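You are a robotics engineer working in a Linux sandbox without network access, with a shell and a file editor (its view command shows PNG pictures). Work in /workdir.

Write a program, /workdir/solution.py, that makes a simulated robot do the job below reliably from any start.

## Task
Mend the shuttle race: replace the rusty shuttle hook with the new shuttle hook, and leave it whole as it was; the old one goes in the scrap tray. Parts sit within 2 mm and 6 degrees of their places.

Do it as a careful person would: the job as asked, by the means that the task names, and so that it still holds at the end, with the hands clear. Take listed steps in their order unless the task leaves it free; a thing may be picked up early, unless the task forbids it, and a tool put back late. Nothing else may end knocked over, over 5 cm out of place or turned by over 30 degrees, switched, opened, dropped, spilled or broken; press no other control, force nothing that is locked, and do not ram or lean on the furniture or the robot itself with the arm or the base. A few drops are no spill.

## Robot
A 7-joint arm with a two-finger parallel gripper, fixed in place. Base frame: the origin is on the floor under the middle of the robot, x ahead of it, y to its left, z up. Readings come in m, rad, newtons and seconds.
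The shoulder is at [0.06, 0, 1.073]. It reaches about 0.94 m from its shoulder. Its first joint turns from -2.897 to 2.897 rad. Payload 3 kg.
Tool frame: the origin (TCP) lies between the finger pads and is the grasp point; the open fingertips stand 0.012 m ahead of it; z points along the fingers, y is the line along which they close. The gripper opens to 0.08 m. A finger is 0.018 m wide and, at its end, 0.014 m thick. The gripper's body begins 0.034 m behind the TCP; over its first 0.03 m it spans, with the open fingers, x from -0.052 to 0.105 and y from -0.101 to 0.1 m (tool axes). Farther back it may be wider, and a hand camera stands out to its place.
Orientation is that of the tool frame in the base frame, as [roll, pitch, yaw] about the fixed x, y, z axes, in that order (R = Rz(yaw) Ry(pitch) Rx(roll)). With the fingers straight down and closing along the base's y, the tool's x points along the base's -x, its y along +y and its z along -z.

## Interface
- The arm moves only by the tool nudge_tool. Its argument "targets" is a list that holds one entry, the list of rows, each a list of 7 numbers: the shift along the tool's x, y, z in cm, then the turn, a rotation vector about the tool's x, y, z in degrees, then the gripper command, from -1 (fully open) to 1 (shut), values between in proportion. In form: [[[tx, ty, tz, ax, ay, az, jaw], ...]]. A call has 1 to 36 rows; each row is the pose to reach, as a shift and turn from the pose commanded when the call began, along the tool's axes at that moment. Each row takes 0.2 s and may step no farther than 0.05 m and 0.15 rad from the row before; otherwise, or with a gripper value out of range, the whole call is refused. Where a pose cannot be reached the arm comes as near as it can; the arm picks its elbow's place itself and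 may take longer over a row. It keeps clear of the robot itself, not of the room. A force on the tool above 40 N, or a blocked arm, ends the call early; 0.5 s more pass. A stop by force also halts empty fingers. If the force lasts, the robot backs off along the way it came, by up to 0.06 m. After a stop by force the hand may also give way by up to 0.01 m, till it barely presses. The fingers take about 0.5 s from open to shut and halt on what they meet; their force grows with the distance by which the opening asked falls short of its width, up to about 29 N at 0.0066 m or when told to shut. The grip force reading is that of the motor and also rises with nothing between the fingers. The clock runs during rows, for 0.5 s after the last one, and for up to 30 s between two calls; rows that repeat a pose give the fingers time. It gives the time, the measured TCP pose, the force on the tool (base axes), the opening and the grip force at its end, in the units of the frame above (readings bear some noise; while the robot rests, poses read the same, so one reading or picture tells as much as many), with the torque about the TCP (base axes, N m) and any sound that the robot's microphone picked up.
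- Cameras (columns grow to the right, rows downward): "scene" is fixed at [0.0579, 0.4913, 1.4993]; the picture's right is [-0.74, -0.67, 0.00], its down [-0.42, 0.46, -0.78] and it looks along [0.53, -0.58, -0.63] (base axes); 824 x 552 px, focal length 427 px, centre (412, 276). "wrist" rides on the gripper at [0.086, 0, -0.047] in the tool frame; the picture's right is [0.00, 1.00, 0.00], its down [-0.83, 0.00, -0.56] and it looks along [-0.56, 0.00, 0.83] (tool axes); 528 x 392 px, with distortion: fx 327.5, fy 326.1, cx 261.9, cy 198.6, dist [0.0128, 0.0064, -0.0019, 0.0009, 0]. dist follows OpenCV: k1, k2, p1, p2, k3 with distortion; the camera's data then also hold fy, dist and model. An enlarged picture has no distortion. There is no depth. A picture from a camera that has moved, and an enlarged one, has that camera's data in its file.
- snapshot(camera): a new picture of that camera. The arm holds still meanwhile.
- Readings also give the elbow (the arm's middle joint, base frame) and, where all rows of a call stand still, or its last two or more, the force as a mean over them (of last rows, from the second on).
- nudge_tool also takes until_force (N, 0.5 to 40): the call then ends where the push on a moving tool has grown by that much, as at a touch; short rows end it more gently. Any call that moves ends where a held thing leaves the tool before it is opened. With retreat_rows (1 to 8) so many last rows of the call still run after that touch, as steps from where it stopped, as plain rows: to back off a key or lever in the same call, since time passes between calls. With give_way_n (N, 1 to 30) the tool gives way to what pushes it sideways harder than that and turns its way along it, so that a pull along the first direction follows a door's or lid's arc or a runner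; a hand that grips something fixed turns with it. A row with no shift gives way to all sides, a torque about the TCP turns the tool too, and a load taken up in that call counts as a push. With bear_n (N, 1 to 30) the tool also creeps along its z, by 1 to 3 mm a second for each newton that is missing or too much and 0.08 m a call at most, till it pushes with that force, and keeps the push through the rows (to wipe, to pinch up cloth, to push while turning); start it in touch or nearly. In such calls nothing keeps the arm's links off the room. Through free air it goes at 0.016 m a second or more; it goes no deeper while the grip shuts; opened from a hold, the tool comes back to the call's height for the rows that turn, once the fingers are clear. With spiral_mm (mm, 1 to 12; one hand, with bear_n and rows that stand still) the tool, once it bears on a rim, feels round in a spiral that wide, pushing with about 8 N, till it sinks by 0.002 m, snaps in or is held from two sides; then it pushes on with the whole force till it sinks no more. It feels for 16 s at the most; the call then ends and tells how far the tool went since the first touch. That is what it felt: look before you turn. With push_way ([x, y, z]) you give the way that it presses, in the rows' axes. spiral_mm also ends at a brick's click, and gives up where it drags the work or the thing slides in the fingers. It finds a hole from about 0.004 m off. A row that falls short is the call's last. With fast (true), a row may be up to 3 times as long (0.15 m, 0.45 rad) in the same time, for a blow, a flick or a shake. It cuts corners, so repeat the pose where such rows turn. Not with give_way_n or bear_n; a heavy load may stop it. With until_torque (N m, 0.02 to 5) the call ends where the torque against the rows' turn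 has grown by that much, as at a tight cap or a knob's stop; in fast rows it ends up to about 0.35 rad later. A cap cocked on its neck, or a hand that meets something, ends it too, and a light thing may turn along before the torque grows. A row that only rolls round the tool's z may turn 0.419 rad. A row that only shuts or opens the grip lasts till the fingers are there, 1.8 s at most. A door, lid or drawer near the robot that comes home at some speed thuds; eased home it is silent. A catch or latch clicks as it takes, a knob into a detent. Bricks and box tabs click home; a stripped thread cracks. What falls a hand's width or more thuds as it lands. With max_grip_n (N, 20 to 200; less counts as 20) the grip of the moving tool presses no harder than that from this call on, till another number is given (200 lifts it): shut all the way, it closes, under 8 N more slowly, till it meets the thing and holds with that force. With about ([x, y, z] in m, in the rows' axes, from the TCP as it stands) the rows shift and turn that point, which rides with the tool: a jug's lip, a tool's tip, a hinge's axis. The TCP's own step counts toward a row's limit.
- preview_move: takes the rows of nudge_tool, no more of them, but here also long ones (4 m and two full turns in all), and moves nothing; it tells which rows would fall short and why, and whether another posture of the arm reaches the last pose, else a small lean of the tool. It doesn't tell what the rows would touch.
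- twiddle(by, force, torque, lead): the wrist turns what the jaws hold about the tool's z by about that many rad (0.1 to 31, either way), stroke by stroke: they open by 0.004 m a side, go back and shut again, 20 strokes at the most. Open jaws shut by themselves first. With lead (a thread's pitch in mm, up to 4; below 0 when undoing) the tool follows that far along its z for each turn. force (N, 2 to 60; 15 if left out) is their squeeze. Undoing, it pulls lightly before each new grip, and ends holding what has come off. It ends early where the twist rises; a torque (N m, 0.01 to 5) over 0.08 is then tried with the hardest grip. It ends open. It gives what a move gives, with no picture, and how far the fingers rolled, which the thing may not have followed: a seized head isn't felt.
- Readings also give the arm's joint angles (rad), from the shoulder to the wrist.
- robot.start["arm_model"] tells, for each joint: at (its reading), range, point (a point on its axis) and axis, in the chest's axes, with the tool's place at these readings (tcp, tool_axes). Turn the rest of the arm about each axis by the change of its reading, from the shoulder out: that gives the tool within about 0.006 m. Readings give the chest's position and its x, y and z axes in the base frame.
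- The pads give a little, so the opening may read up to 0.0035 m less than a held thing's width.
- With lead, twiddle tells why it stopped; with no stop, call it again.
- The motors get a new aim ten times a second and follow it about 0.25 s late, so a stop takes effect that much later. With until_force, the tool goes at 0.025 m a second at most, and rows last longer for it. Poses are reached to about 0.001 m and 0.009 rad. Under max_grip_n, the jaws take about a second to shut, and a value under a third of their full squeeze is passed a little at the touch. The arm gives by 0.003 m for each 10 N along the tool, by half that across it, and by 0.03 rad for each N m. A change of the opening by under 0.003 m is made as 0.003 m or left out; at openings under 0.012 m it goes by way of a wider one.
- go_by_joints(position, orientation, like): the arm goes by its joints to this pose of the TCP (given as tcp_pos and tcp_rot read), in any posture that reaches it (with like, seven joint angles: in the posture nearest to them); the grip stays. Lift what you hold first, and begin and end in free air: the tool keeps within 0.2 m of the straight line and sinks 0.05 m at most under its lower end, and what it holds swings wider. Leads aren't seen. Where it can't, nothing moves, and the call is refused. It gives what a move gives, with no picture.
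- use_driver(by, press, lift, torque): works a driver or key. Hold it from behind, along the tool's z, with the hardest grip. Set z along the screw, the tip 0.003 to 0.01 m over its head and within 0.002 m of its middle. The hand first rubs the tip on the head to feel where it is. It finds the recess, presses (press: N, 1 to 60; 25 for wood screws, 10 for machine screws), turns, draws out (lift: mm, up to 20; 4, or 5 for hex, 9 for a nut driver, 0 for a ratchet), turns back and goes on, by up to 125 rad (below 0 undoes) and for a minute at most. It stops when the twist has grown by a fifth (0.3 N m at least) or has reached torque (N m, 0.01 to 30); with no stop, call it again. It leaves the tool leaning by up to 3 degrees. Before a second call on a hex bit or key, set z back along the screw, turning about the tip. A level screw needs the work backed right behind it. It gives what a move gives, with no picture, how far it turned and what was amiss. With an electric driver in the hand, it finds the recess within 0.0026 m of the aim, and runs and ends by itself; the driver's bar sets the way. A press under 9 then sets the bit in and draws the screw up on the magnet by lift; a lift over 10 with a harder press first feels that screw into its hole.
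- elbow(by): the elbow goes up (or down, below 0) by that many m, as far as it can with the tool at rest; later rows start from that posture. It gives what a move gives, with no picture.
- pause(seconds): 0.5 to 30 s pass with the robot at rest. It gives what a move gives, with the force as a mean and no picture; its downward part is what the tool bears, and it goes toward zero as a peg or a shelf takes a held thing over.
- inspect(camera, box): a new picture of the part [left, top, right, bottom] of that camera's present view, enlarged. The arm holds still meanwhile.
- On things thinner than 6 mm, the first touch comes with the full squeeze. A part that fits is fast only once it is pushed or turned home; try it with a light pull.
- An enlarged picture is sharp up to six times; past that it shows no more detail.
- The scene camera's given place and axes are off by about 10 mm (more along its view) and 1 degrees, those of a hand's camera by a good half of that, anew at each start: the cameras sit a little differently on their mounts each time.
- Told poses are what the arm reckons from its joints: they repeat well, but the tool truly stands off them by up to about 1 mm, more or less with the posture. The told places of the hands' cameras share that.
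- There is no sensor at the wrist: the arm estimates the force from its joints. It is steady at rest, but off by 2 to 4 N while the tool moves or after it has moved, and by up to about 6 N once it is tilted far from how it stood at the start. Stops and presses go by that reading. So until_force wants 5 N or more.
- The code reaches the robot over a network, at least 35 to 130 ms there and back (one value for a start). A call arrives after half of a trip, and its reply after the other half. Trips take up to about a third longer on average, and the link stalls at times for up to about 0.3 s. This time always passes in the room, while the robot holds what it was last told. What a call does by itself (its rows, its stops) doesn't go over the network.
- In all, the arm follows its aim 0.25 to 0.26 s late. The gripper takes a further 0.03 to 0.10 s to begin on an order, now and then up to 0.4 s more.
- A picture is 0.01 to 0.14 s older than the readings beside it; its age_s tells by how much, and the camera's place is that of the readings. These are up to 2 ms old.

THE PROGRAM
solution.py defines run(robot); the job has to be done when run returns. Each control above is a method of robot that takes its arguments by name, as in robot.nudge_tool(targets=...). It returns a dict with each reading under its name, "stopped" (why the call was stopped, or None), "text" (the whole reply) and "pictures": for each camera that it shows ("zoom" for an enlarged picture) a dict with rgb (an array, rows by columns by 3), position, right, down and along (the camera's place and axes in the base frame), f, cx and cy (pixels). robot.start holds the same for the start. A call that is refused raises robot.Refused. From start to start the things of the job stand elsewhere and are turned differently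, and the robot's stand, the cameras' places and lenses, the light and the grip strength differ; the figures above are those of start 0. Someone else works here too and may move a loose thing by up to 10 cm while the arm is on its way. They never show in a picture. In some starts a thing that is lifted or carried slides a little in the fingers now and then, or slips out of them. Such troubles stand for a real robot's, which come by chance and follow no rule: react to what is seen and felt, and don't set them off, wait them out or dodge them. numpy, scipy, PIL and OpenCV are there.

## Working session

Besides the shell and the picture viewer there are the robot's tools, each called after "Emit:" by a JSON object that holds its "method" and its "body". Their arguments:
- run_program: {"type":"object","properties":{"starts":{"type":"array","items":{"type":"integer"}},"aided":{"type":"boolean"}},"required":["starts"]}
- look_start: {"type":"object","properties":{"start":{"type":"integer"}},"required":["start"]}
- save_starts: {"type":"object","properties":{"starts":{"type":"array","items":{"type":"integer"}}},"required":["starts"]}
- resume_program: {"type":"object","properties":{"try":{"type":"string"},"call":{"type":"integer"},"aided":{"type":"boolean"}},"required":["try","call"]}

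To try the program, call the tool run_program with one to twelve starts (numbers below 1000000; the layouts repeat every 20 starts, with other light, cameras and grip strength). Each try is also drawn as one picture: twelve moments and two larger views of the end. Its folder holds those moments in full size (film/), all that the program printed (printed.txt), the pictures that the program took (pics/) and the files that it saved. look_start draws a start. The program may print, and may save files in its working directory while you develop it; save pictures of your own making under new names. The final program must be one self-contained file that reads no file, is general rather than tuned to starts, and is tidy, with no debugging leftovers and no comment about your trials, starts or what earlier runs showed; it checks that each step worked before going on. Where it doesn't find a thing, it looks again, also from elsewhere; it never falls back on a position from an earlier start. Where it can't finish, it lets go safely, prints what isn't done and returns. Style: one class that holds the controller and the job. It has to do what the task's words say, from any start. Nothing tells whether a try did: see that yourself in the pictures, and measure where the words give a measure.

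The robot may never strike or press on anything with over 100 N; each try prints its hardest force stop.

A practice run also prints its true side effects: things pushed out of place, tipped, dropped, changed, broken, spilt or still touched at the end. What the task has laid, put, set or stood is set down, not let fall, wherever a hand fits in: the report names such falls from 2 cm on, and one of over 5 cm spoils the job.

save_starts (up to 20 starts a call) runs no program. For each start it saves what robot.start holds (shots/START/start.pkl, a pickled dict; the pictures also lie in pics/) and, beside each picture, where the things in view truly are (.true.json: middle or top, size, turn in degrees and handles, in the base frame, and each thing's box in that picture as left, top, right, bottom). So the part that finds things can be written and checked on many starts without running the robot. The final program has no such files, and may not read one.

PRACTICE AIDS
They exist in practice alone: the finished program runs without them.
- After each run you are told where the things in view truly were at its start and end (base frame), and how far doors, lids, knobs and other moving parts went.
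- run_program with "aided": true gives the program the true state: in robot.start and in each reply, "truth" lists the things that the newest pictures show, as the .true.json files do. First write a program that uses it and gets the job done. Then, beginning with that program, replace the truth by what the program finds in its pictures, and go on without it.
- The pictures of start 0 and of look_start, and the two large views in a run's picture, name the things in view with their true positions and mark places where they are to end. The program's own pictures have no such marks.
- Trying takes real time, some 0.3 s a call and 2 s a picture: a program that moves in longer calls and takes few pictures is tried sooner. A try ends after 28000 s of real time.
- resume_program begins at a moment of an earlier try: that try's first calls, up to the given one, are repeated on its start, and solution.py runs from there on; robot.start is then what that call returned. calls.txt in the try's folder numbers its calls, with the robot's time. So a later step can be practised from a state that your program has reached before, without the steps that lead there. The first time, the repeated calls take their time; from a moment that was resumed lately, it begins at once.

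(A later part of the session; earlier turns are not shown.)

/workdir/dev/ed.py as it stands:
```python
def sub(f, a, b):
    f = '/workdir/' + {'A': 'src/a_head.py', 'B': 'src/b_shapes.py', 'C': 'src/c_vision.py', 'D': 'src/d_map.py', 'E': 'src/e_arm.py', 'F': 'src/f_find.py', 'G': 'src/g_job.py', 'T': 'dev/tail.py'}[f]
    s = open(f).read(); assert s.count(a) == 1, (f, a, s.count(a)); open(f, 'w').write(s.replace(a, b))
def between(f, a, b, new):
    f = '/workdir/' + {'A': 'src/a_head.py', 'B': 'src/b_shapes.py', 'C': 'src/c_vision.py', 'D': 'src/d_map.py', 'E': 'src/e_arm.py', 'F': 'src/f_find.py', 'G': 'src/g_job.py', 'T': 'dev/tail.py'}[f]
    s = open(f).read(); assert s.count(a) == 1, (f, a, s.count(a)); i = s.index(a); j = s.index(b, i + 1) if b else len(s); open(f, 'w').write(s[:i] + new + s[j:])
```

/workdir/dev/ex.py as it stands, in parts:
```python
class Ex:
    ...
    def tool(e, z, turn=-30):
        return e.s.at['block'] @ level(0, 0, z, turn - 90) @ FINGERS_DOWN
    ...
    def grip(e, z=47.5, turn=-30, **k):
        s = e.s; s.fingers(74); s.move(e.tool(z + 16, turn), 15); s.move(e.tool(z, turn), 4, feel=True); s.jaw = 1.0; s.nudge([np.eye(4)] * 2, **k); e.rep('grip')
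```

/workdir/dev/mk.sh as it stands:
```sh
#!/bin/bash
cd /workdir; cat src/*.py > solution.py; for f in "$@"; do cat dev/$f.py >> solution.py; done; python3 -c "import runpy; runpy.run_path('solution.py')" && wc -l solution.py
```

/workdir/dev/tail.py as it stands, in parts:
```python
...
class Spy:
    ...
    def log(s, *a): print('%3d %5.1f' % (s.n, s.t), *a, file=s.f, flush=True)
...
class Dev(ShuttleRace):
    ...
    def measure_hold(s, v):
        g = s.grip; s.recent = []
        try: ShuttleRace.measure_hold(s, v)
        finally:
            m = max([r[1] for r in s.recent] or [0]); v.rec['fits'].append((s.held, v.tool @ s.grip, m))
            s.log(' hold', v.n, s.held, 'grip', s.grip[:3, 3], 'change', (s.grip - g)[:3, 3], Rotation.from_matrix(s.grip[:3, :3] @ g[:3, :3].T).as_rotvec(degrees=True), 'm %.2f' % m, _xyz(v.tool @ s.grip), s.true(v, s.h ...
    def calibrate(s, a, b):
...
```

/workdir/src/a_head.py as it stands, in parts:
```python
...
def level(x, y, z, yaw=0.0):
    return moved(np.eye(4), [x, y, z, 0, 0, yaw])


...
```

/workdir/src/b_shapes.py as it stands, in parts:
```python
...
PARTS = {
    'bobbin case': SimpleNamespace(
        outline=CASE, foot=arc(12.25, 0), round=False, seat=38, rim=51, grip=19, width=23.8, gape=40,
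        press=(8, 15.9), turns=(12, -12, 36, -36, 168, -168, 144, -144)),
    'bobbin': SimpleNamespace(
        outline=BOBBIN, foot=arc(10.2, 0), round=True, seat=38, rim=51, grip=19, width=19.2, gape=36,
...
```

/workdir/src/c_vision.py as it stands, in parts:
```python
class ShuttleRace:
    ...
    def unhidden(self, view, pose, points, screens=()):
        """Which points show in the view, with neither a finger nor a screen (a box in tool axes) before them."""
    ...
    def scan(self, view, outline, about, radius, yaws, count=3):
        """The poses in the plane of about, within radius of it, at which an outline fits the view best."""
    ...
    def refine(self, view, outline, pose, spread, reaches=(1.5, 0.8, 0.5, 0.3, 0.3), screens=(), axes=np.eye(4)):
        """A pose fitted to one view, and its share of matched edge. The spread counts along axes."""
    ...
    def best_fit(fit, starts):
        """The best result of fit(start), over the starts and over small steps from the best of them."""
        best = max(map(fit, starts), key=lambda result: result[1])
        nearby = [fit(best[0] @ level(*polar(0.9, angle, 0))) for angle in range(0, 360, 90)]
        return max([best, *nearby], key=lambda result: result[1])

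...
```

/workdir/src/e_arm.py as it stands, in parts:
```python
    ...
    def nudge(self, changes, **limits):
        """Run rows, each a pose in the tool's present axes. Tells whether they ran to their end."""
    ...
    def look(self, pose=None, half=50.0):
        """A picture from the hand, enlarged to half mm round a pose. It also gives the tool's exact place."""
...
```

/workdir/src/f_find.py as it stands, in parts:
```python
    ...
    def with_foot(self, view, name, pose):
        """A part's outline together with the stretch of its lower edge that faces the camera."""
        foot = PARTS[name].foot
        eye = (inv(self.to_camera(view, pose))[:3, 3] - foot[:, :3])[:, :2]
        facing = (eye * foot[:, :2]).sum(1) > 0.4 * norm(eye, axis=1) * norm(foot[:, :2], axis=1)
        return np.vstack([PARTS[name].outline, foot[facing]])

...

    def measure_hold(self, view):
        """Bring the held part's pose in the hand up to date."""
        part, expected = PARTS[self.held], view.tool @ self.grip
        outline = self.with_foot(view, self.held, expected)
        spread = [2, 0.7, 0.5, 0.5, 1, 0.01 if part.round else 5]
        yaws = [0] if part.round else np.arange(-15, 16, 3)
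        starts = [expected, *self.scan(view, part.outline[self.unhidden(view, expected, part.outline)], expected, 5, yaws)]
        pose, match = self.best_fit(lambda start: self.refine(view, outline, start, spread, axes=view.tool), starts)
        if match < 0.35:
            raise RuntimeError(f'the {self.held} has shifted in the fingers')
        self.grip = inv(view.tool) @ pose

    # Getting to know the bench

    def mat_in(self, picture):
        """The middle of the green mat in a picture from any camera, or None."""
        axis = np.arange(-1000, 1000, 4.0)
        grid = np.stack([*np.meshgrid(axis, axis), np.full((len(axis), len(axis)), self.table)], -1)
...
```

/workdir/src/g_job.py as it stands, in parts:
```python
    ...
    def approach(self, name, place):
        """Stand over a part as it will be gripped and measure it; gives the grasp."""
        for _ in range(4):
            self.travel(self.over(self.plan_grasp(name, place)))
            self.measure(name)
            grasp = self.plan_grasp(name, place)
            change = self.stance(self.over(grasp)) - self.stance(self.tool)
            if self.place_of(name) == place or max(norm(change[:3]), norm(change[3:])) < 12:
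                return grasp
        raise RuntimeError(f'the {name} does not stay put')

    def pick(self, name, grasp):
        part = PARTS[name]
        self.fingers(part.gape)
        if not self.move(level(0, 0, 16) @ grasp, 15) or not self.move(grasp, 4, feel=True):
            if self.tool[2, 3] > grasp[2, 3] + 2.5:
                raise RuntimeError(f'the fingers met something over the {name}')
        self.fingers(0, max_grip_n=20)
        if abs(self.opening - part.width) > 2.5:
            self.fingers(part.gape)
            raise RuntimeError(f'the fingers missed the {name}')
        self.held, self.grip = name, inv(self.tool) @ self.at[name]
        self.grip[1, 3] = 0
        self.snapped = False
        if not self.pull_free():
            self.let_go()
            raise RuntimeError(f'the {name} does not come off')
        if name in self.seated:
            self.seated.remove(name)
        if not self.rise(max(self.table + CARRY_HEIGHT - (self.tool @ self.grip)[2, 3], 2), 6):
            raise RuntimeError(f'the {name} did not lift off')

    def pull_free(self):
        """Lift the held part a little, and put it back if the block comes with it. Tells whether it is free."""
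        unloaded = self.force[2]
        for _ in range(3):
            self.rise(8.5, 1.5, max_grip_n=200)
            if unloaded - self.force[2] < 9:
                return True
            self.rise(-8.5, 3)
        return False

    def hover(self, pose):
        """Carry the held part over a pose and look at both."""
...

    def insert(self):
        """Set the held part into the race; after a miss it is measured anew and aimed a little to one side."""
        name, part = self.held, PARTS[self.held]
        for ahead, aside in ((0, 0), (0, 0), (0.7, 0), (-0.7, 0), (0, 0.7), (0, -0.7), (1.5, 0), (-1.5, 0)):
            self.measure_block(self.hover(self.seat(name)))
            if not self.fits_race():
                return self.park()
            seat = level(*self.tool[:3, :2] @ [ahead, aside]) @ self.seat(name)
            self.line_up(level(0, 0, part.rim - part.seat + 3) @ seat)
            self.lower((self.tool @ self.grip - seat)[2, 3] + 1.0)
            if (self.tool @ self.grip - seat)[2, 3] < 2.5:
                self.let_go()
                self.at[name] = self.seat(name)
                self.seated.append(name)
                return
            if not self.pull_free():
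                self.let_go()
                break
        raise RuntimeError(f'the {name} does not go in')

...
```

View /workdir/dev/a.png

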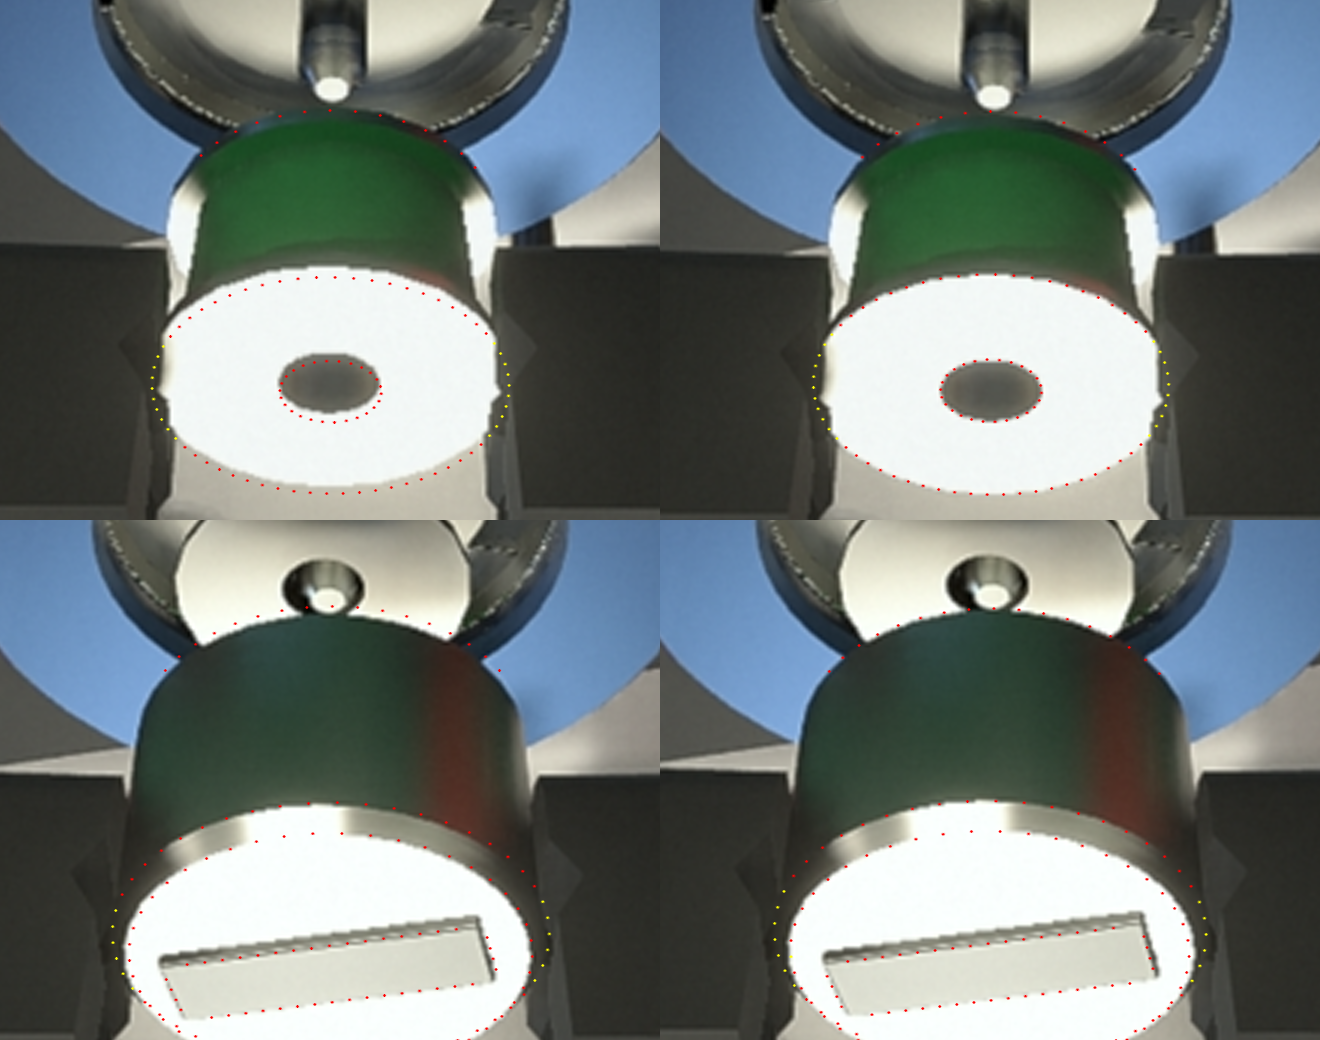

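```bash
cd /workdir; sed -n '/^105/,/^116/p;/^129/,/^140/p;/^159/,/^170/p' runs/029_start11/log.txt | grep -E "look|nudge" | cut -c1-140
```

```text
105 148.1   look [116.6 702.0 858.4 y3.1 t0.4]
106 149.8    nudge 4 [ 1.8   1.13 17.46 -0.09  0.09 -0.47  1.  ] feel -> [118.5 700.2 840.9] F [-0.9, 0.5, -1.1] w 3.5  
107 149.8   look [118.7 700.5 841.1 y3.5 t0.4]
108 150.6    nudge 1 [-0.15 -0.43  0.    0.    0.    0.    1.  ]  -> [118.  700.9 841. ] F [-0.6, 0.4, -1.8] w 3.5  
109 150.6   look [117.7 701.0 841.2 y3.5 t0.3]
110 151.5    nudge 1 [ 0.54  0.03 -0.    0.    0.    0.    1.  ]  -> [118.  701.  841.1] F [-0.6, 0.4, -1.9] w 3.5  
111 151.5   look [117.7 701.1 841.3 y3.5 t0.4]
112 152.3    nudge 1 [ 0.55  0.04 -0.    0.    0.    0.    1.  ]  -> [119.5 700.6 840.8] F [-1.0, 0.1, -1.9] w 3.5  
113 152.3   look [119.1 701.2 841.0 y3.5 t0.3]
114 153.2    nudge 1 [-0.5   0.06  0.    0.    0.    0.    1.  ]  -> [119.5 700.6 840.8] F [-1.0, 0.2, -1.8] w 3.5  
115 154.9    nudge 6 [0.02 0.05 8.86 0.   0.   0.   1.  ] feel -> [118.8 700.8 832.5] F [-1.4, -0.5, -0.1] w 3.5  
116 155.9    nudge 2 [0.   0.   0.   0.   0.   0.   0.55]  -> [118.8 700.7 832.4] F [-1.3, -0.4, -0.5] w 17.5  
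129 174.4   look [115.6 701.1 853.9 y-27.0 t0.3]
130 176.1    nudge 4 [ 0.67 -0.59 18.66 -0.25 -0.02  0.29  1.  ] feel -> [117.  700.9 834.9] F [-0.4, 0.4, -0.4] w 56.7  
131 176.1   look [116.7 700.9 834.9 y-27.0 t0.7]
132 177.0    nudge 1 [-0.18 -0.21 -0.    0.    0.    0.    1.  ]  -> [116.9 700.8 835.1] F [-0.4, 0.2, -0.7] w 56.7  
133 177.0   look [116.6 700.9 835.1 y-27.0 t0.7]
134 177.9    nudge 1 [-0.12 -0.25 -0.    0.    0.    0.    1.  ]  -> [116.9 700.8 835.1] F [-0.4, 0.3, -0.6] w 56.7  
135 177.9   look [116.6 700.9 835.0 y-27.0 t0.7]
136 178.7    nudge 1 [-0.12 -0.25 -0.    0.    0.    0.    1.  ]  -> [117.8 701.3 834.7] F [-0.7, 0.1, -0.7] w 56.7  
137 178.7   look [117.5 701.7 834.8 y-27.0 t0.7]
138 179.6    nudge 1 [-0.5   0.61  0.01  0.    0.    0.    1.  ]  -> [116.3 701.3 834.7] F [-0.1, 0.2, -1.1] w 56.7  
139 181.5    nudge 7 [-0.02 -0.11 10.49  0.    0.    0.    1.  ] feel -> [116.8 701.5 826.3] F [-0.5, -1.9, 3.7] w 56.7  
140 182.7    nudge 2 [ 0.    0.    0.    0.    0.    0.   -0.85]  -> [116.7 701.5 824.1] F [-0.3, -1.2, 0.6] w 73.6  
159 213.1   look [118.1 700.4 858.6 y-14.9 t0.1]
160 214.4    nudge 2 [ 0.02 -0.33  7.92 -0.14  0.86 -0.02  1.  ] feel -> [118.  700.9 850.8] F [-1.0, -1.4, -0.1] w 18.8  
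161 214.4   look [117.8 700.9 850.9 y-14.9 t0.7]
162 215.2    nudge 1 [ 0.39 -0.08  0.    0.    0.    0.    1.  ]  -> [119.6 700.6 851. ] F [-1.7, -1.2, -0.7] w 18.8  
163 215.2   look [119.3 700.7 850.8 y-15.0 t0.7]
164 216.1    nudge 1 [-0.73  0.1  -0.01  0.    0.    0.    1.  ]  -> [118.  700.8 850.7] F [-1.0, -1.3, -0.7] w 18.8  
165 216.1   look [117.9 700.9 850.9 y-14.9 t0.7]
166 216.9    nudge 1 [ 0.32 -0.08  0.    0.    0.    0.    1.  ]  -> [118.1 700.8 850.8] F [-1.0, -1.3, -0.7] w 18.8  
167 216.9   look [118.0 700.9 850.9 y-14.9 t0.7]
168 217.8    nudge 1 [ 0.25 -0.05  0.    0.    0.    0.    1.  ]  -> [118.  700.8 850.8] F [-0.9, -1.3, -0.7] w 18.8  
169 220.8    nudge 12 [-0.21 -0.1  17.14  0.    0.    0.    1.  ] feel -> [118.7 700.8 834. ] F [-1.2, -0.2, 1.5] w 18.8  
170 221.9    nudge 2 [0.  0.  0.  0.  0.  0.  0.1]  -> [118.7 700.8 833.9] F [-1.3, -0.2, 0.2] w 35.7  
```

```bash
cd /workdir/dev; python3 - <<'EOF'
from ed import *
between('F', "    def measure_hold", "    # Getting to know", '''    def measure_hold(self, view):
        """Bring the held part's pose in the hand up to date."""
        part, expected = PARTS[self.held], view.tool @ self.grip
        turn = 0.01 if part.round else 4
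        pose, match = self.refine(view, part.outline, expected, [1, 0.4, 0.03, 0.03, 0.1, turn], axes=view.tool)
        if match < 0.55 or norm((pose - expected)[:3, 3]) > 1.2:
            outline = self.with_foot(view, self.held, expected)
            yaws = [0] if part.round else np.arange(-15, 16, 3)
            starts = self.scan(view, part.outline[self.unhidden(view, expected, part.outline)], expected, 5, yaws)
            pose, match = self.best_fit(
                lambda start: self.refine(view, outline, start, [2, 0.7, 2, 0.5, 4, turn], axes=view.tool),
                [expected, *starts])
        if match < 0.35:
            raise RuntimeError(f'the {self.held} has shifted in the fingers')
        self.grip = inv(view.tool) @ pose

''')
sub('G', """        self.held, self.grip = name, inv(self.tool) @ self.at[name]
        self.grip[1, 3] = 0
        self.snapped = False
""", """        view = self.look(self.at[name] @ level(0, 0, 8), 32)
        self.held, self.grip, self.snapped = name, inv(self.tool) @ self.at[name], False
        self.grip[1, 3] = 0
        self.measure_hold(view)
""")
between('G', "        for _ in range(4):\n            self.look(pose, 30)", "    def insert", """        for _ in range(3):
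            self.measure_hold(self.look(pose @ level(0, 0, 8), 32))
            error = (pose - self.tool @ self.grip)[:3, 3] * [1, 1, 0]
            if norm(error) < 0.45:
                return
            self.nudge([level(*0.7 * error @ self.tool[:3, :3])])

""")
sub('T', "m = max([r[1] for r in s.recent] or [0]);", "m = max([r[1] for r in s.recent] or [0]); wide = len(s.recent) > 1;")
sub('T', "s.log(' hold', v.n, s.held,", "s.log(' hold', v.n, 'WIDE %.2f' % s.recent[0][1] if wide else '', s.held,")
EOF
cd ..; dev/mk.sh tail
```

```text
1115 solution.py
```

Emit:
{"method": "run_program", "body": {"starts": [1,3,4,5,6,7], "aided": true}}

```text
start 1: the program ran to its end; ended at 293 s after 262 calls; force stops 0; side effects: none; picture: runs/030_start1/film.png
truly, at the start (base frame, m): race block middle [0.093, 0.782, 0.804], turned 59.0 degrees; new shuttle hook middle [0.093, 0.669, 0.784], turned 36.0 degrees; race ring middle [0.093, 0.782, 0.816], turned 59.0 degrees; bobbin case middle [0.082, 0.788, 0.823], turned 59.0 degrees; rusty shuttle hook middle [0.089, 0.784, 0.82], turned 59.0 degrees; race scrap top [0.06, 0.583, 0.781], turned 90.0 degrees; scrap tray middle [0.06, 0.583, 0.787], turned 90.0 degrees; thread spool middle [-0.056, 0.616, 0.809], turned -88.0 degrees
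truly, at the end (base frame, m): race block middle [0.093, 0.781, 0.804], turned 59.0 degrees; new shuttle hook middle [0.089, 0.784, 0.82], turned 59.0 degrees; race ring middle [0.093, 0.781, 0.816], turned 58.0 degrees; bobbin case middle [0.082, 0.787, 0.823], turned 62.0 degrees; rusty shuttle hook middle [0.055, 0.587, 0.788], turned 58.0 degrees; race scrap top [0.06, 0.583, 0.781], turned 90.0 degrees; scrap tray middle [0.06, 0.583, 0.787], turned 90.0 degrees; thread spool middle [-0.056, 0.616, 0.809], turned -88.0 degrees; thread spool middle [-0.056, 0.664, 0.809], turned -136.0 degrees; thread spool middle [-0.104, 0.568, 0.809], turned -9.0 degrees; thread spool middle [-0.104, 0.616, 0.809], turned -171.0 degrees; thread spool middle [-0.056, 0.712, 0.809], turned 18.0 degrees; thread spool middle [-0.104, 0.664, 0.809], turned -127.0 degrees; spool rack middle [-0.08, 0.64, 0.798], turned -90.0 degrees; thread spool middle [-0.104, 0.712, 0.809], turned 135.0 degrees; button middle [-0.194, 0.637, 0.777], turned -87.0 degrees
The new hook is in, the race is whole again and the rusty hook lies in the scrap tray.
calls 262 pics 77 robot s 293 real s 382

start 3: the program ran to its end; ended at 286 s after 244 calls; force stops 0; side effects: none; picture: runs/030_start3/film.png
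truly, at the start (base frame, m): race block middle [0.186, 0.732, 0.804], turned 56.0 degrees; new shuttle hook middle [0.233, 0.495, 0.784], turned -91.0 degrees; race ring middle [0.186, 0.732, 0.816], turned 56.0 degrees; bobbin case middle [0.175, 0.739, 0.823], turned 56.0 degrees; rusty shuttle hook middle [0.182, 0.734, 0.82], turned 56.0 degrees; race scrap top [0.177, 0.569, 0.781], turned 0.0 degrees; thread spool middle [-0.054, 0.518, 0.809], turned -9.0 degrees; lid middle [-0.17, 0.515, 0.844], turned -90.0 degrees; thread spool middle [-0.006, 0.566, 0.809], turned -88.0 degrees; thread spool middle [-0.054, 0.566, 0.809], turned -171.0 degrees; thread spool middle [-0.006, 0.614, 0.809], turned -136.0 degrees; thread spool middle [-0.054, 0.614, 0.809], turned -127.0 degrees; small jar middle [-0.17, 0.515, 0.811], turned -90.0 degrees; spool rack middle [-0.03, 0.59, 0.798], turned -90.0 degrees; thread spool middle [-0.006, 0.662, 0.809], turned 18.0 degrees; thread spool middle [-0.054, 0.662, 0.809], turned 135.0 degrees
truly, at the end (base frame, m): race block middle [0.186, 0.732, 0.804], turned 56.0 degrees; new shuttle hook middle [0.183, 0.733, 0.82], turned 57.0 degrees; race ring middle [0.186, 0.732, 0.816], turned 56.0 degrees; bobbin case middle [0.176, 0.739, 0.823], turned 55.0 degrees; rusty shuttle hook middle [0.171, 0.569, 0.788], turned 61.0 degrees; race scrap top [0.177, 0.569, 0.781], turned 0.0 degrees; scrap tray middle [0.177, 0.569, 0.787], turned 0.0 degrees; thread spool middle [-0.006, 0.566, 0.809], turned -88.0 degrees; thread spool middle [-0.006, 0.614, 0.809], turned -136.0 degrees; thread spool middle [-0.054, 0.518, 0.809], turned -9.0 degrees; thread spool middle [-0.054, 0.566, 0.809], turned -171.0 degrees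; thread spool middle [-0.006, 0.662, 0.809], turned 18.0 degrees; thread spool middle [-0.054, 0.614, 0.809], turned -127.0 degrees; spool rack middle [-0.03, 0.59, 0.798], turned -90.0 degrees; thread spool middle [-0.054, 0.662, 0.809], turned 135.0 degrees; lid middle [-0.17, 0.515, 0.844], turned -90.0 degrees
The new hook is in, the race is whole again and the rusty hook lies in the scrap tray.
calls 244 pics 67 robot s 286 real s 365

start 4: the program ran to its end; ended at 508 s after 443 calls; force stops 0; side effects: none; picture: runs/030_start4/film.png
truly, at the start (base frame, m): race block middle [0.165, 0.789, 0.804], turned 111.0 degrees; new shuttle hook middle [0.219, 0.667, 0.784], turned -26.0 degrees; race ring middle [0.165, 0.789, 0.816], turned 111.0 degrees; bobbin case middle [0.153, 0.785, 0.823], turned 111.0 degrees; rusty shuttle hook middle [0.161, 0.787, 0.82], turned 111.0 degrees; race scrap top [0.11, 0.633, 0.781], turned 90.0 degrees; scrap tray middle [0.11, 0.633, 0.787], turned 90.0 degrees; thread spool middle [-0.006, 0.666, 0.809], turned -88.0 degrees; thread spool middle [-0.054, 0.618, 0.809], turned -9.0 degrees; thread spool middle [-0.006, 0.714, 0.809], turned -136.0 degrees
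truly, at the end (base frame, m): race block middle [0.165, 0.789, 0.804], turned 112.0 degrees; new shuttle hook middle [0.161, 0.788, 0.82], turned 111.0 degrees; race ring middle [0.165, 0.789, 0.816], turned 111.0 degrees; bobbin case middle [0.153, 0.785, 0.823], turned 109.0 degrees; rusty shuttle hook middle [0.104, 0.63, 0.788], turned 117.0 degrees; race scrap top [0.11, 0.633, 0.781], turned 90.0 degrees; scrap tray middle [0.11, 0.633, 0.787], turned 90.0 degrees; thread spool middle [-0.006, 0.666, 0.809], turned -88.0 degrees; thread spool middle [-0.006, 0.714, 0.809], turned -136.0 degrees; thread spool middle [-0.054, 0.618, 0.809], turned -9.0 degrees; thread spool middle [-0.006, 0.762, 0.809], turned 18.0 degrees; thread spool middle [-0.054, 0.666, 0.809], turned -171.0 degrees; thread spool middle [-0.054, 0.714, 0.809], turned -127.0 degrees; spool rack middle [-0.03, 0.69, 0.798], turned -90.0 degrees; thread spool middle [-0.054, 0.762, 0.809], turned 135.0 degrees; button middle [-0.144, 0.687, 0.777], turned -87.0 degrees
Setback: the bobbin case does not go in.
Setback: the bobbin case does not go in.
The new hook is in, the race is whole again and the rusty hook lies in the scrap tray.
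calls 443 pics 131 robot s 508 real s 698

start 5: the program ran to its end; ended at 247 s after 198 calls; force stops 0; side effects: none; picture: runs/030_start5/film.png
truly, at the start (base frame, m): race block middle [0.105, 0.801, 0.804], turned 96.0 degrees; new shuttle hook middle [0.064, 0.67, 0.784], turned 61.0 degrees; race ring middle [0.105, 0.801, 0.816], turned 96.0 degrees; bobbin case middle [0.092, 0.8, 0.823], turned 96.0 degrees; rusty shuttle hook middle [0.1, 0.801, 0.82], turned 96.0 degrees; race scrap top [0.101, 0.567, 0.781], turned -170.0 degrees; scrap tray middle [0.101, 0.567, 0.787], turned -170.0 degrees
truly, at the end (base frame, m): race block middle [0.105, 0.801, 0.804], turned 96.0 degrees; new shuttle hook middle [0.101, 0.8, 0.82], turned 95.0 degrees; race ring middle [0.105, 0.801, 0.816], turned 96.0 degrees; bobbin case middle [0.092, 0.8, 0.823], turned 96.0 degrees; rusty shuttle hook middle [0.095, 0.564, 0.788], turned 97.0 degrees; race scrap top [0.101, 0.567, 0.781], turned -170.0 degrees; scrap tray middle [0.101, 0.567, 0.787], turned -170.0 degrees; thread spool middle [-0.056, 0.616, 0.809], turned -88.0 degrees; thread spool middle [-0.056, 0.664, 0.809], turned -136.0 degrees; thread spool middle [-0.104, 0.568, 0.809], turned -9.0 degrees; thread spool middle [-0.056, 0.712, 0.809], turned 18.0 degrees; thread spool middle [-0.104, 0.616, 0.809], turned -171.0 degrees; thread spool middle [-0.104, 0.664, 0.809], turned -127.0 degrees; spool rack middle [-0.08, 0.64, 0.798], turned -90.0 degrees; thread spool middle [-0.104, 0.712, 0.809], turned 135.0 degrees; button middle [-0.194, 0.637, 0.777], turned -87.0 degrees
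The new hook is in, the race is whole again and the rusty hook lies in the scrap tray.
calls 198 pics 52 robot s 247 real s 294

start 6: the program ran to its end; ended at 20 s after 15 calls; force stops 0; side effects: none; picture: runs/030_start6/film.png
truly, at the start (base frame, m): race block middle [0.006, 0.767, 0.804], turned 100.0 degrees; new shuttle hook middle [0.09, 0.544, 0.784], turned 151.0 degrees; race ring middle [0.006, 0.767, 0.816], turned 100.0 degrees; bobbin case middle [-0.006, 0.765, 0.823], turned 100.0 degrees; rusty shuttle hook middle [0.002, 0.766, 0.82], turned 100.0 degrees; race scrap top [-0.006, 0.612, 0.781], turned 123.0 degrees; scrap tray middle [-0.006, 0.612, 0.787], turned 123.0 degrees; thread spool middle [-0.156, 0.616, 0.809], turned -88.0 degrees; thread spool middle [-0.204, 0.568, 0.809], turned -9.0 degrees; thread spool middle [-0.204, 0.616, 0.809], turned -171.0 degrees; thread spool middle [-0.156, 0.664, 0.809], turned -136.0 degrees; spool rack middle [-0.18, 0.64, 0.798], turned -90.0 degrees; thread spool middle [-0.204, 0.664, 0.809], turned -127.0 degrees; thread spool middle [-0.156, 0.712, 0.809], turned 18.0 degrees; lid middle [-0.32, 0.565, 0.844], turned -90.0 degrees
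truly, at the end (base frame, m): race block middle [0.006, 0.767, 0.804], turned 100.0 degrees; new shuttle hook middle [0.09, 0.544, 0.784], turned 151.0 degrees; race ring middle [0.006, 0.767, 0.816], turned 100.0 degrees; bobbin case middle [-0.006, 0.765, 0.823], turned 100.0 degrees; rusty shuttle hook middle [0.002, 0.766, 0.82], turned 100.0 degrees; race scrap top [-0.006, 0.612, 0.781], turned 123.0 degrees; scrap tray middle [-0.006, 0.612, 0.787], turned 123.0 degrees; thread spool middle [-0.156, 0.616, 0.809], turned -88.0 degrees; thread spool middle [-0.156, 0.664, 0.809], turned -136.0 degrees; thread spool middle [-0.156, 0.712, 0.809], turned 18.0 degrees; thread spool middle [-0.204, 0.616, 0.809], turned -171.0 degrees; thread spool middle [-0.204, 0.568, 0.809], turned -9.0 degrees; thread spool middle [-0.204, 0.664, 0.809], turned -127.0 degrees; spool rack middle [-0.18, 0.64, 0.798], turned -90.0 degrees; thread spool middle [-0.204, 0.712, 0.809], turned 135.0 degrees; tailor's chalk middle [-0.169, 0.83, 0.778], turned -70.0 degrees
Stopped: the new hook was not found. Not done: bobbin case to the mat, bobbin to the mat, race ring to the mat, rusty hook to the tray, new hook to the race, race ring to the race, bobbin to the race, bobbin case to the race
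calls 15 pics 5 robot s 20 real s 26

start 7: the program ran to its end; ended at 309 s after 239 calls; force stops 0; side effects: none; picture: runs/030_start7/film.png
truly, at the start (base frame, m): race block middle [0.192, 0.776, 0.804], turned 86.0 degrees; new shuttle hook middle [0.281, 0.677, 0.784], turned -54.0 degrees; race ring middle [0.192, 0.776, 0.816], turned 86.0 degrees; bobbin case middle [0.179, 0.777, 0.823], turned 86.0 degrees; race scrap top [0.177, 0.651, 0.781], turned 158.0 degrees; lid middle [-0.12, 0.615, 0.844], turned -90.0 degrees; small jar middle [-0.12, 0.615, 0.811], turned -90.0 degrees; thread spool middle [-0.004, 0.618, 0.809], turned -9.0 degrees; thread spool middle [-0.004, 0.666, 0.809], turned -171.0 degrees; thread spool middle [0.044, 0.666, 0.809], turned -88.0 degrees; button middle [-0.094, 0.687, 0.777], turned -87.0 degrees; button middle [-0.13, 0.688, 0.777], turned -40.0 degrees; thread spool middle [-0.004, 0.714, 0.809], turned -127.0 degrees; spool rack middle [0.02, 0.69, 0.798], turned -90.0 degrees; button middle [-0.092, 0.721, 0.777], turned -76.0 degrees; thread spool middle [0.044, 0.714, 0.809], turned -136.0 degrees
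truly, at the end (base frame, m): race block middle [0.191, 0.775, 0.804], turned 86.0 degrees; new shuttle hook middle [0.187, 0.776, 0.82], turned 87.0 degrees; race ring middle [0.191, 0.775, 0.816], turned 86.0 degrees; bobbin case middle [0.179, 0.777, 0.823], turned 84.0 degrees; rusty shuttle hook middle [0.17, 0.65, 0.788], turned 85.0 degrees; race scrap top [0.177, 0.651, 0.781], turned 158.0 degrees; scrap tray middle [0.177, 0.651, 0.787], turned 158.0 degrees; thread spool middle [0.044, 0.666, 0.809], turned -88.0 degrees; thread spool middle [0.044, 0.714, 0.809], turned -136.0 degrees; thread spool middle [-0.004, 0.618, 0.809], turned -9.0 degrees; thread spool middle [-0.004, 0.666, 0.809], turned -171.0 degrees; thread spool middle [0.044, 0.762, 0.809], turned 18.0 degrees; thread spool middle [-0.004, 0.714, 0.809], turned -127.0 degrees; spool rack middle [0.02, 0.69, 0.798], turned -90.0 degrees; thread spool middle [-0.004, 0.762, 0.809], turned 135.0 degrees; tailor's chalk middle [0.031, 0.88, 0.778], turned -70.0 degrees
Setback: the new hook is not where it was.
The new hook is in, the race is whole again and the rusty hook lies in the scrap tray.
calls 239 pics 66 robot s 309 real s 359
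```

```bash
cd /workdir; cat > dev/sum.py <<'EOF'
import sys,glob,re
for run in sorted(sum([glob.glob('/workdir/runs/'+a) for a in sys.argv[1:]],[])):
    out=[]; 
    for l in open(run+'/log.txt'):
        n=l.split()[0]
        if 'BRING' in l: out.append('\n  '+n+' '+l.split('BRING')[1].strip().replace('bobbin case','case').replace('race ring','ring')+':')
        elif 'PICK' in l: out.append('P'+re.search(r'turn (-?\d+)',l).group(1))
        elif ' SET ' in l: out.append('S')
        elif 'WIDE' in l: out.append('W%s(%s)'%(n,re.search(r'change \[(.*?)\]',l).group(1).replace('  ',' ').strip()))
        elif ' lower ' in l:
            v=[float(x) for x in re.search(r'rel \[(\S+) (\S+) (\S+)',l).groups()]
            if abs(v[0])+abs(v[1])<15: out.append('L(%.1f,%.1f,%.1f)'%tuple(v))
        elif 'PRINT' in l and 'new hook is in' not in l: out.append('!'+n+l.split('PRINT')[1].strip().replace('Setback:',''))
        elif 'nudge' in l:
            for w in ('pop','snap','thud','click','held thing','above 40','blocked'):
                if w in l: out.append(w+('' if w in('pop','snap') else '@'+n))
    print(run.split('/')[-1],' '.join(out))
EOF
python3 dev/sum.py '030*'; grep -E "CAL|spot" runs/030_start6/log.txt | cut -c1-200; grep -B3 -A14 "Setback" runs/030_start7/log.txt | grep -v nudge | cut -c1-170
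```

```text
030_start1 
  19 case mat: P-12 pop W30(-1.07 0.1  2.66) S 
  37 bobbin mat: P-18 S 
  56 ring mat: P-30 pop S 
  74 rusty hook tray: P0 W81(0.93 -0.  -0.26) S 
  97 new hook race: P-0 L(1.3,0.9,4.9) L(0.9,-0.1,-0.3) 
  130 ring race: P-30 L(0.6,0.6,1.4) snap 
  159 bobbin race: P-18 L(0.7,0.6,-0.3) 
  181 case race: P-12 W188(-2.23 -0.03 0.21) L(1.6,0.4,10.5) L(1.2,0.6,10.2) L(0.6,0.4,10.5) L(1.3,2.1,9.1) L(1.5,0.9,10.0) L(1.9,0.6,10.3) L(1.3,-1.1,10.4) L(0.9,1.9,0.3) snap
030_start3 
  19 case mat: P-12 pop S 
  37 bobbin mat: P-18 S 
  56 ring mat: P-30 pop S 
  75 rusty hook tray: P-0 W82(0.67 -0.02 -0.64) W87(0.19 -0.1  1.68) S 
  95 new hook race: P-0 L(0.7,0.8,-0.5) 
  114 ring race: P-30 L(1.5,0.2,1.2) snap 
  137 bobbin race: P-18 L(0.6,0.2,-0.5) P-18 L(1.3,0.2,0.1) 
  177 case race: P-12 W184(-2.24 0.08 -0.17) L(1.2,1.1,10.7) L(1.6,1.0,10.7) L(1.4,0.8,10.7) L(1.0,2.6,2.6) L(0.0,1.0,1.7) snap
030_start4 
  19 case mat: P-12 pop S 
  37 bobbin mat: P-18 S 
  56 ring mat: P-30 pop S 
  76 rusty hook tray: P-0 W87(1.63 -0.06 -0.22) S 
  95 new hook race: P0 W102(-0.72 0.13 0.1) L(0.8,0.0,-0.1) 
  114 ring race: P-30 W121(-0.32 0.13 -0.43) L(1.1,0.2,0.8) snap 
  140 bobbin race: P-18 W147(-2.17 -0.04 -0.36) L(1.0,0.0,-0.1) 
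  164 case race: P-12 W171(-1.03 0.03 0.73) L(0.9,0.4,9.7) L(1.2,1.8,1.2) P-12 W194(-4.54 0.6  0.47) L(0.9,0.1,8.3) L(1.3,0.1,8.5) L(0.9,-0.7,8.3) L(1.3,0.3,8.1) L(0.6,0.4,8.4) W238(0.15 -0.23 -0.09) L(1.5,-0.5,8.7) W244(-0.54 -0.03 0.43) L(0.1,-0.9,7.7) L(1.7,1.0,7.7) !258 the bobbin case does not go in. W262(0.5 -0.12 -0.21) S P-12 W284(-3.77 0.15 0.85) L(1.4,-0.4,8.8) L(1.1,-0.1,9.7) L(0.7,-0.2,9.0) L(1.0,0.7,8.6) L(0.2,-0.2,9.2) L(1.3,0.7,8.3) L(0.6,-1.7,8.3) L(0.8,1.5,8.4) !348 the bobbin case does not go in. S P-12 W375(0.05 -0.12 -0.13) L(0.6,0.4,10.1) L(0.9,0.1,10.4) L(0.4,-0.7,10.5) L(1.5,0.4,9.7) L(0.3,0.4,9.8) L(1.0,1.2,1.6) snap
030_start5 
  19 case mat: P12 pop S 
  39 bobbin mat: P18 S 
  58 ring mat: P30 pop S 
  76 rusty hook tray: P10 W88(0.78 -0.11 0.61) S 
  96 new hook race: P10 L(0.2,-1.1,5.1) L(0.1,-0.9,4.6) L(0.4,-1.7,1.2) 
  131 ring race: P30 L(0.7,-0.4,1.7) snap 
  154 bobbin race: P18 L(0.2,-0.1,-0.2) 
  172 case race: P12 W179(-1.71 0.16 -0.2) L(0.3,0.9,1.7) snap
030_start6 !13Stopped: the new hook was not found. Not done: bobbin case to the mat, bobbin to the mat, race ring to the mat, rusty hook to the tray, new hook to the race, race ring to the race, bobbin to the race, bobbin case to the race
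030_start7 
  19 case mat: P-12 pop S 
  37 bobbin mat: P-18 S 
  55 ring mat: P-30 pop S 
  73 rusty hook tray: P-0 S 
  93 new hook race: P10 L(1.4,-0.5,5.9) L(1.5,-0.0,5.3) W121(-2.58 -0.06 1.39) L(1.0,-0.4,0.3) !131 the new hook is not where it was. 
  143 ring race: P30 L(0.8,-0.1,0.9) snap 
  166 bobbin race: P-18 L(1.0,-0.4,-0.4) P-18 L(1.2,-0.3,-0.2) 
  205 case race: P-12 L(1.4,-0.4,10.6) L(1.1,0.4,0.3) snap
 13  12.9  spot 7 race ring 220 [5.7 767.4 814.0 y0.0 t0.0] m 0.80  TRUE [6.0 767.0 811.0 y100.0 t0]
 13  12.9  spot 7 race ring 220 [5.4 776.2 799.1 y-0.0 t0.0] m 0.58  TRUE [6.0 767.0 811.0 y100.0 t0]
 13  12.9  spot 7 race ring 220 [5.7 757.4 828.9 y-0.0 t0.0] m 0.55  TRUE [6.0 767.0 811.0 y100.0 t0]
 13  12.9  spot 7 bobbin case 10 [6.0 766.9 818.0 y99.2 t0.0] m 0.86  TRUE [6.1 767.1 815.0 y100.0 t0]
 13  12.9  spot 7 block 10 [5.9 768.1 780.0 y100.7 t0.0] m 0.69  TRUE [6.0 767.0 777.0 y100.0 t0]
 13  12.9  CAL [-8.04 -2.97  9.97] [ 0.64 -0.01  0.45] f -0.01 [5.6 765.9 777.0 y100.2 t0.0] TRUE [6.0 767.0 777.0 y100.0 t0]
 13  12.9  spot 7 tray 230 [-6.5 610.9 777.1 y-56.7 t0.0] m 0.94  TRUE [-6.0 612.0 777.0 y123.0 t0]
 13  12.9  spot 9 tray 230 [-6.3 610.9 777.2 y-56.8 t0.0] m 0.93  TRUE [-6.0 612.0 777.0 y123.0 t0]
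 13  12.9  spot 7 new hook 230 [0.8 794.5 777.0 y-149.7 t0.0] m 0.47  TRUE [92.0 547.7 777.0 y151.0 t0]
 13  12.9  spot 9 new hook 230 [-2.9 795.1 777.0 y-31.6 t0.0] m 0.43  TRUE [92.0 547.7 777.0 y151.0 t0]
 13  12.9  spot 7 new hook 40 [-37.2 622.4 781.0 y74.9 t0.0] m 0.00  TRUE [92.0 547.7 777.0 y151.0 t0]
 13  12.9  spot 9 new hook 40 [-38.4 622.6 781.0 y61.5 t0.0] m 0.00  TRUE [92.0 547.7 777.0 y151.0 t0]
 13  12.9  spot 7 new hook 55 [3.2 781.9 801.0 y-143.1 t0.0] m 0.55 rel [16.2 -0.4 24.0 y116.7 t0.0] TRUE [92.0 547.7 777.0 y151.0 t0]
 13  12.9  spot 9 new hook 55 [1.1 785.5 801.0 y-141.5 t0.0] m 0.51  TRUE [92.0 547.7 777.0 y151.0 t0]
 13  12.9  spot 7 new hook 10 [4.4 774.3 813.0 y-142.6 t0.0] m 0.54 rel [8.5 -0.2 36.0 y117.2 t0.0] TRUE [92.0 547.7 777.0 y151.0 t0]
 13  12.9  spot 9 new hook 10 [3.0 776.3 813.0 y-142.0 t0.0] m 0.51 rel [10.7 0.7 36.0 y117.8 t0.0] TRUE [92.0 547.7 777.0 y151.0 t0]
 13  12.9  spot 7 new hook 15 [4.9 770.6 818.0 y-145.0 t0.0] m 0.54 rel [4.8 -0.1 41.0 y114.9 t0.0] TRUE [92.0 547.7 777.0 y151.0 t0]
 13  12.9  spot 9 new hook 15 [4.0 772.2 818.0 y-143.4 t0.0] m 0.51 rel [6.5 0.5 41.0 y116.5 t0.0] TRUE [92.0 547.7 777.0 y151.0 t0]
131 165.5   look [193.0 774.1 877.6 y-4.1 t0.3]
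131 165.5  spot 131 block 20 [192.8 774.2 777.4 y86.1 t0.0] m 0.80 rel [-0.5 -0.2 0.1 y0.0 t0.0] TRUE [191.0 775.0 777.0 y86.0 t0]
131 165.5  spot 131 new hook 20 [193.9 774.1 813.5 y-61.2 t0.1] m 0.47 rel [-0.0 -1.0 36.1 y-147.2 t0.0] TRUE [191.2 775.8 813.0 y87.0 t0]
131 165.5 PRINT Setback: the new hook is not where it was.
131 165.5 RECOVER new hook
135 173.2   look [213.1 658.5 1090.1 y-103.0 t0.3]
137 174.4   look [233.0 614.2 1089.3 y-102.9 t0.3]
139 175.9   look [173.6 627.0 1089.2 y-103.0 t0.3]
141 177.4   look [224.0 708.0 1089.3 y-103.0 t0.1]
141 177.4  spot 135 block 230 [189.5 773.6 777.1 y86.1 t0.0] m 0.78 rel [-0.9 3.3 -0.3 y0.0 t0.0] TRUE [191.0 775.0 777.0 y86.0 t0]
141 177.4  spot 137 block 230 [189.0 773.4 777.1 y86.0 t0.0] m 0.76 rel [-1.0 3.8 -0.3 y-0.1 t0.0] TRUE [191.0 775.0 777.0 y86.0 t0]
141 177.4  spot 135 tray 230 [175.5 649.1 777.3 y-21.5 t0.0] m 0.88  TRUE [177.0 651.0 777.0 y158.0 t0]
```

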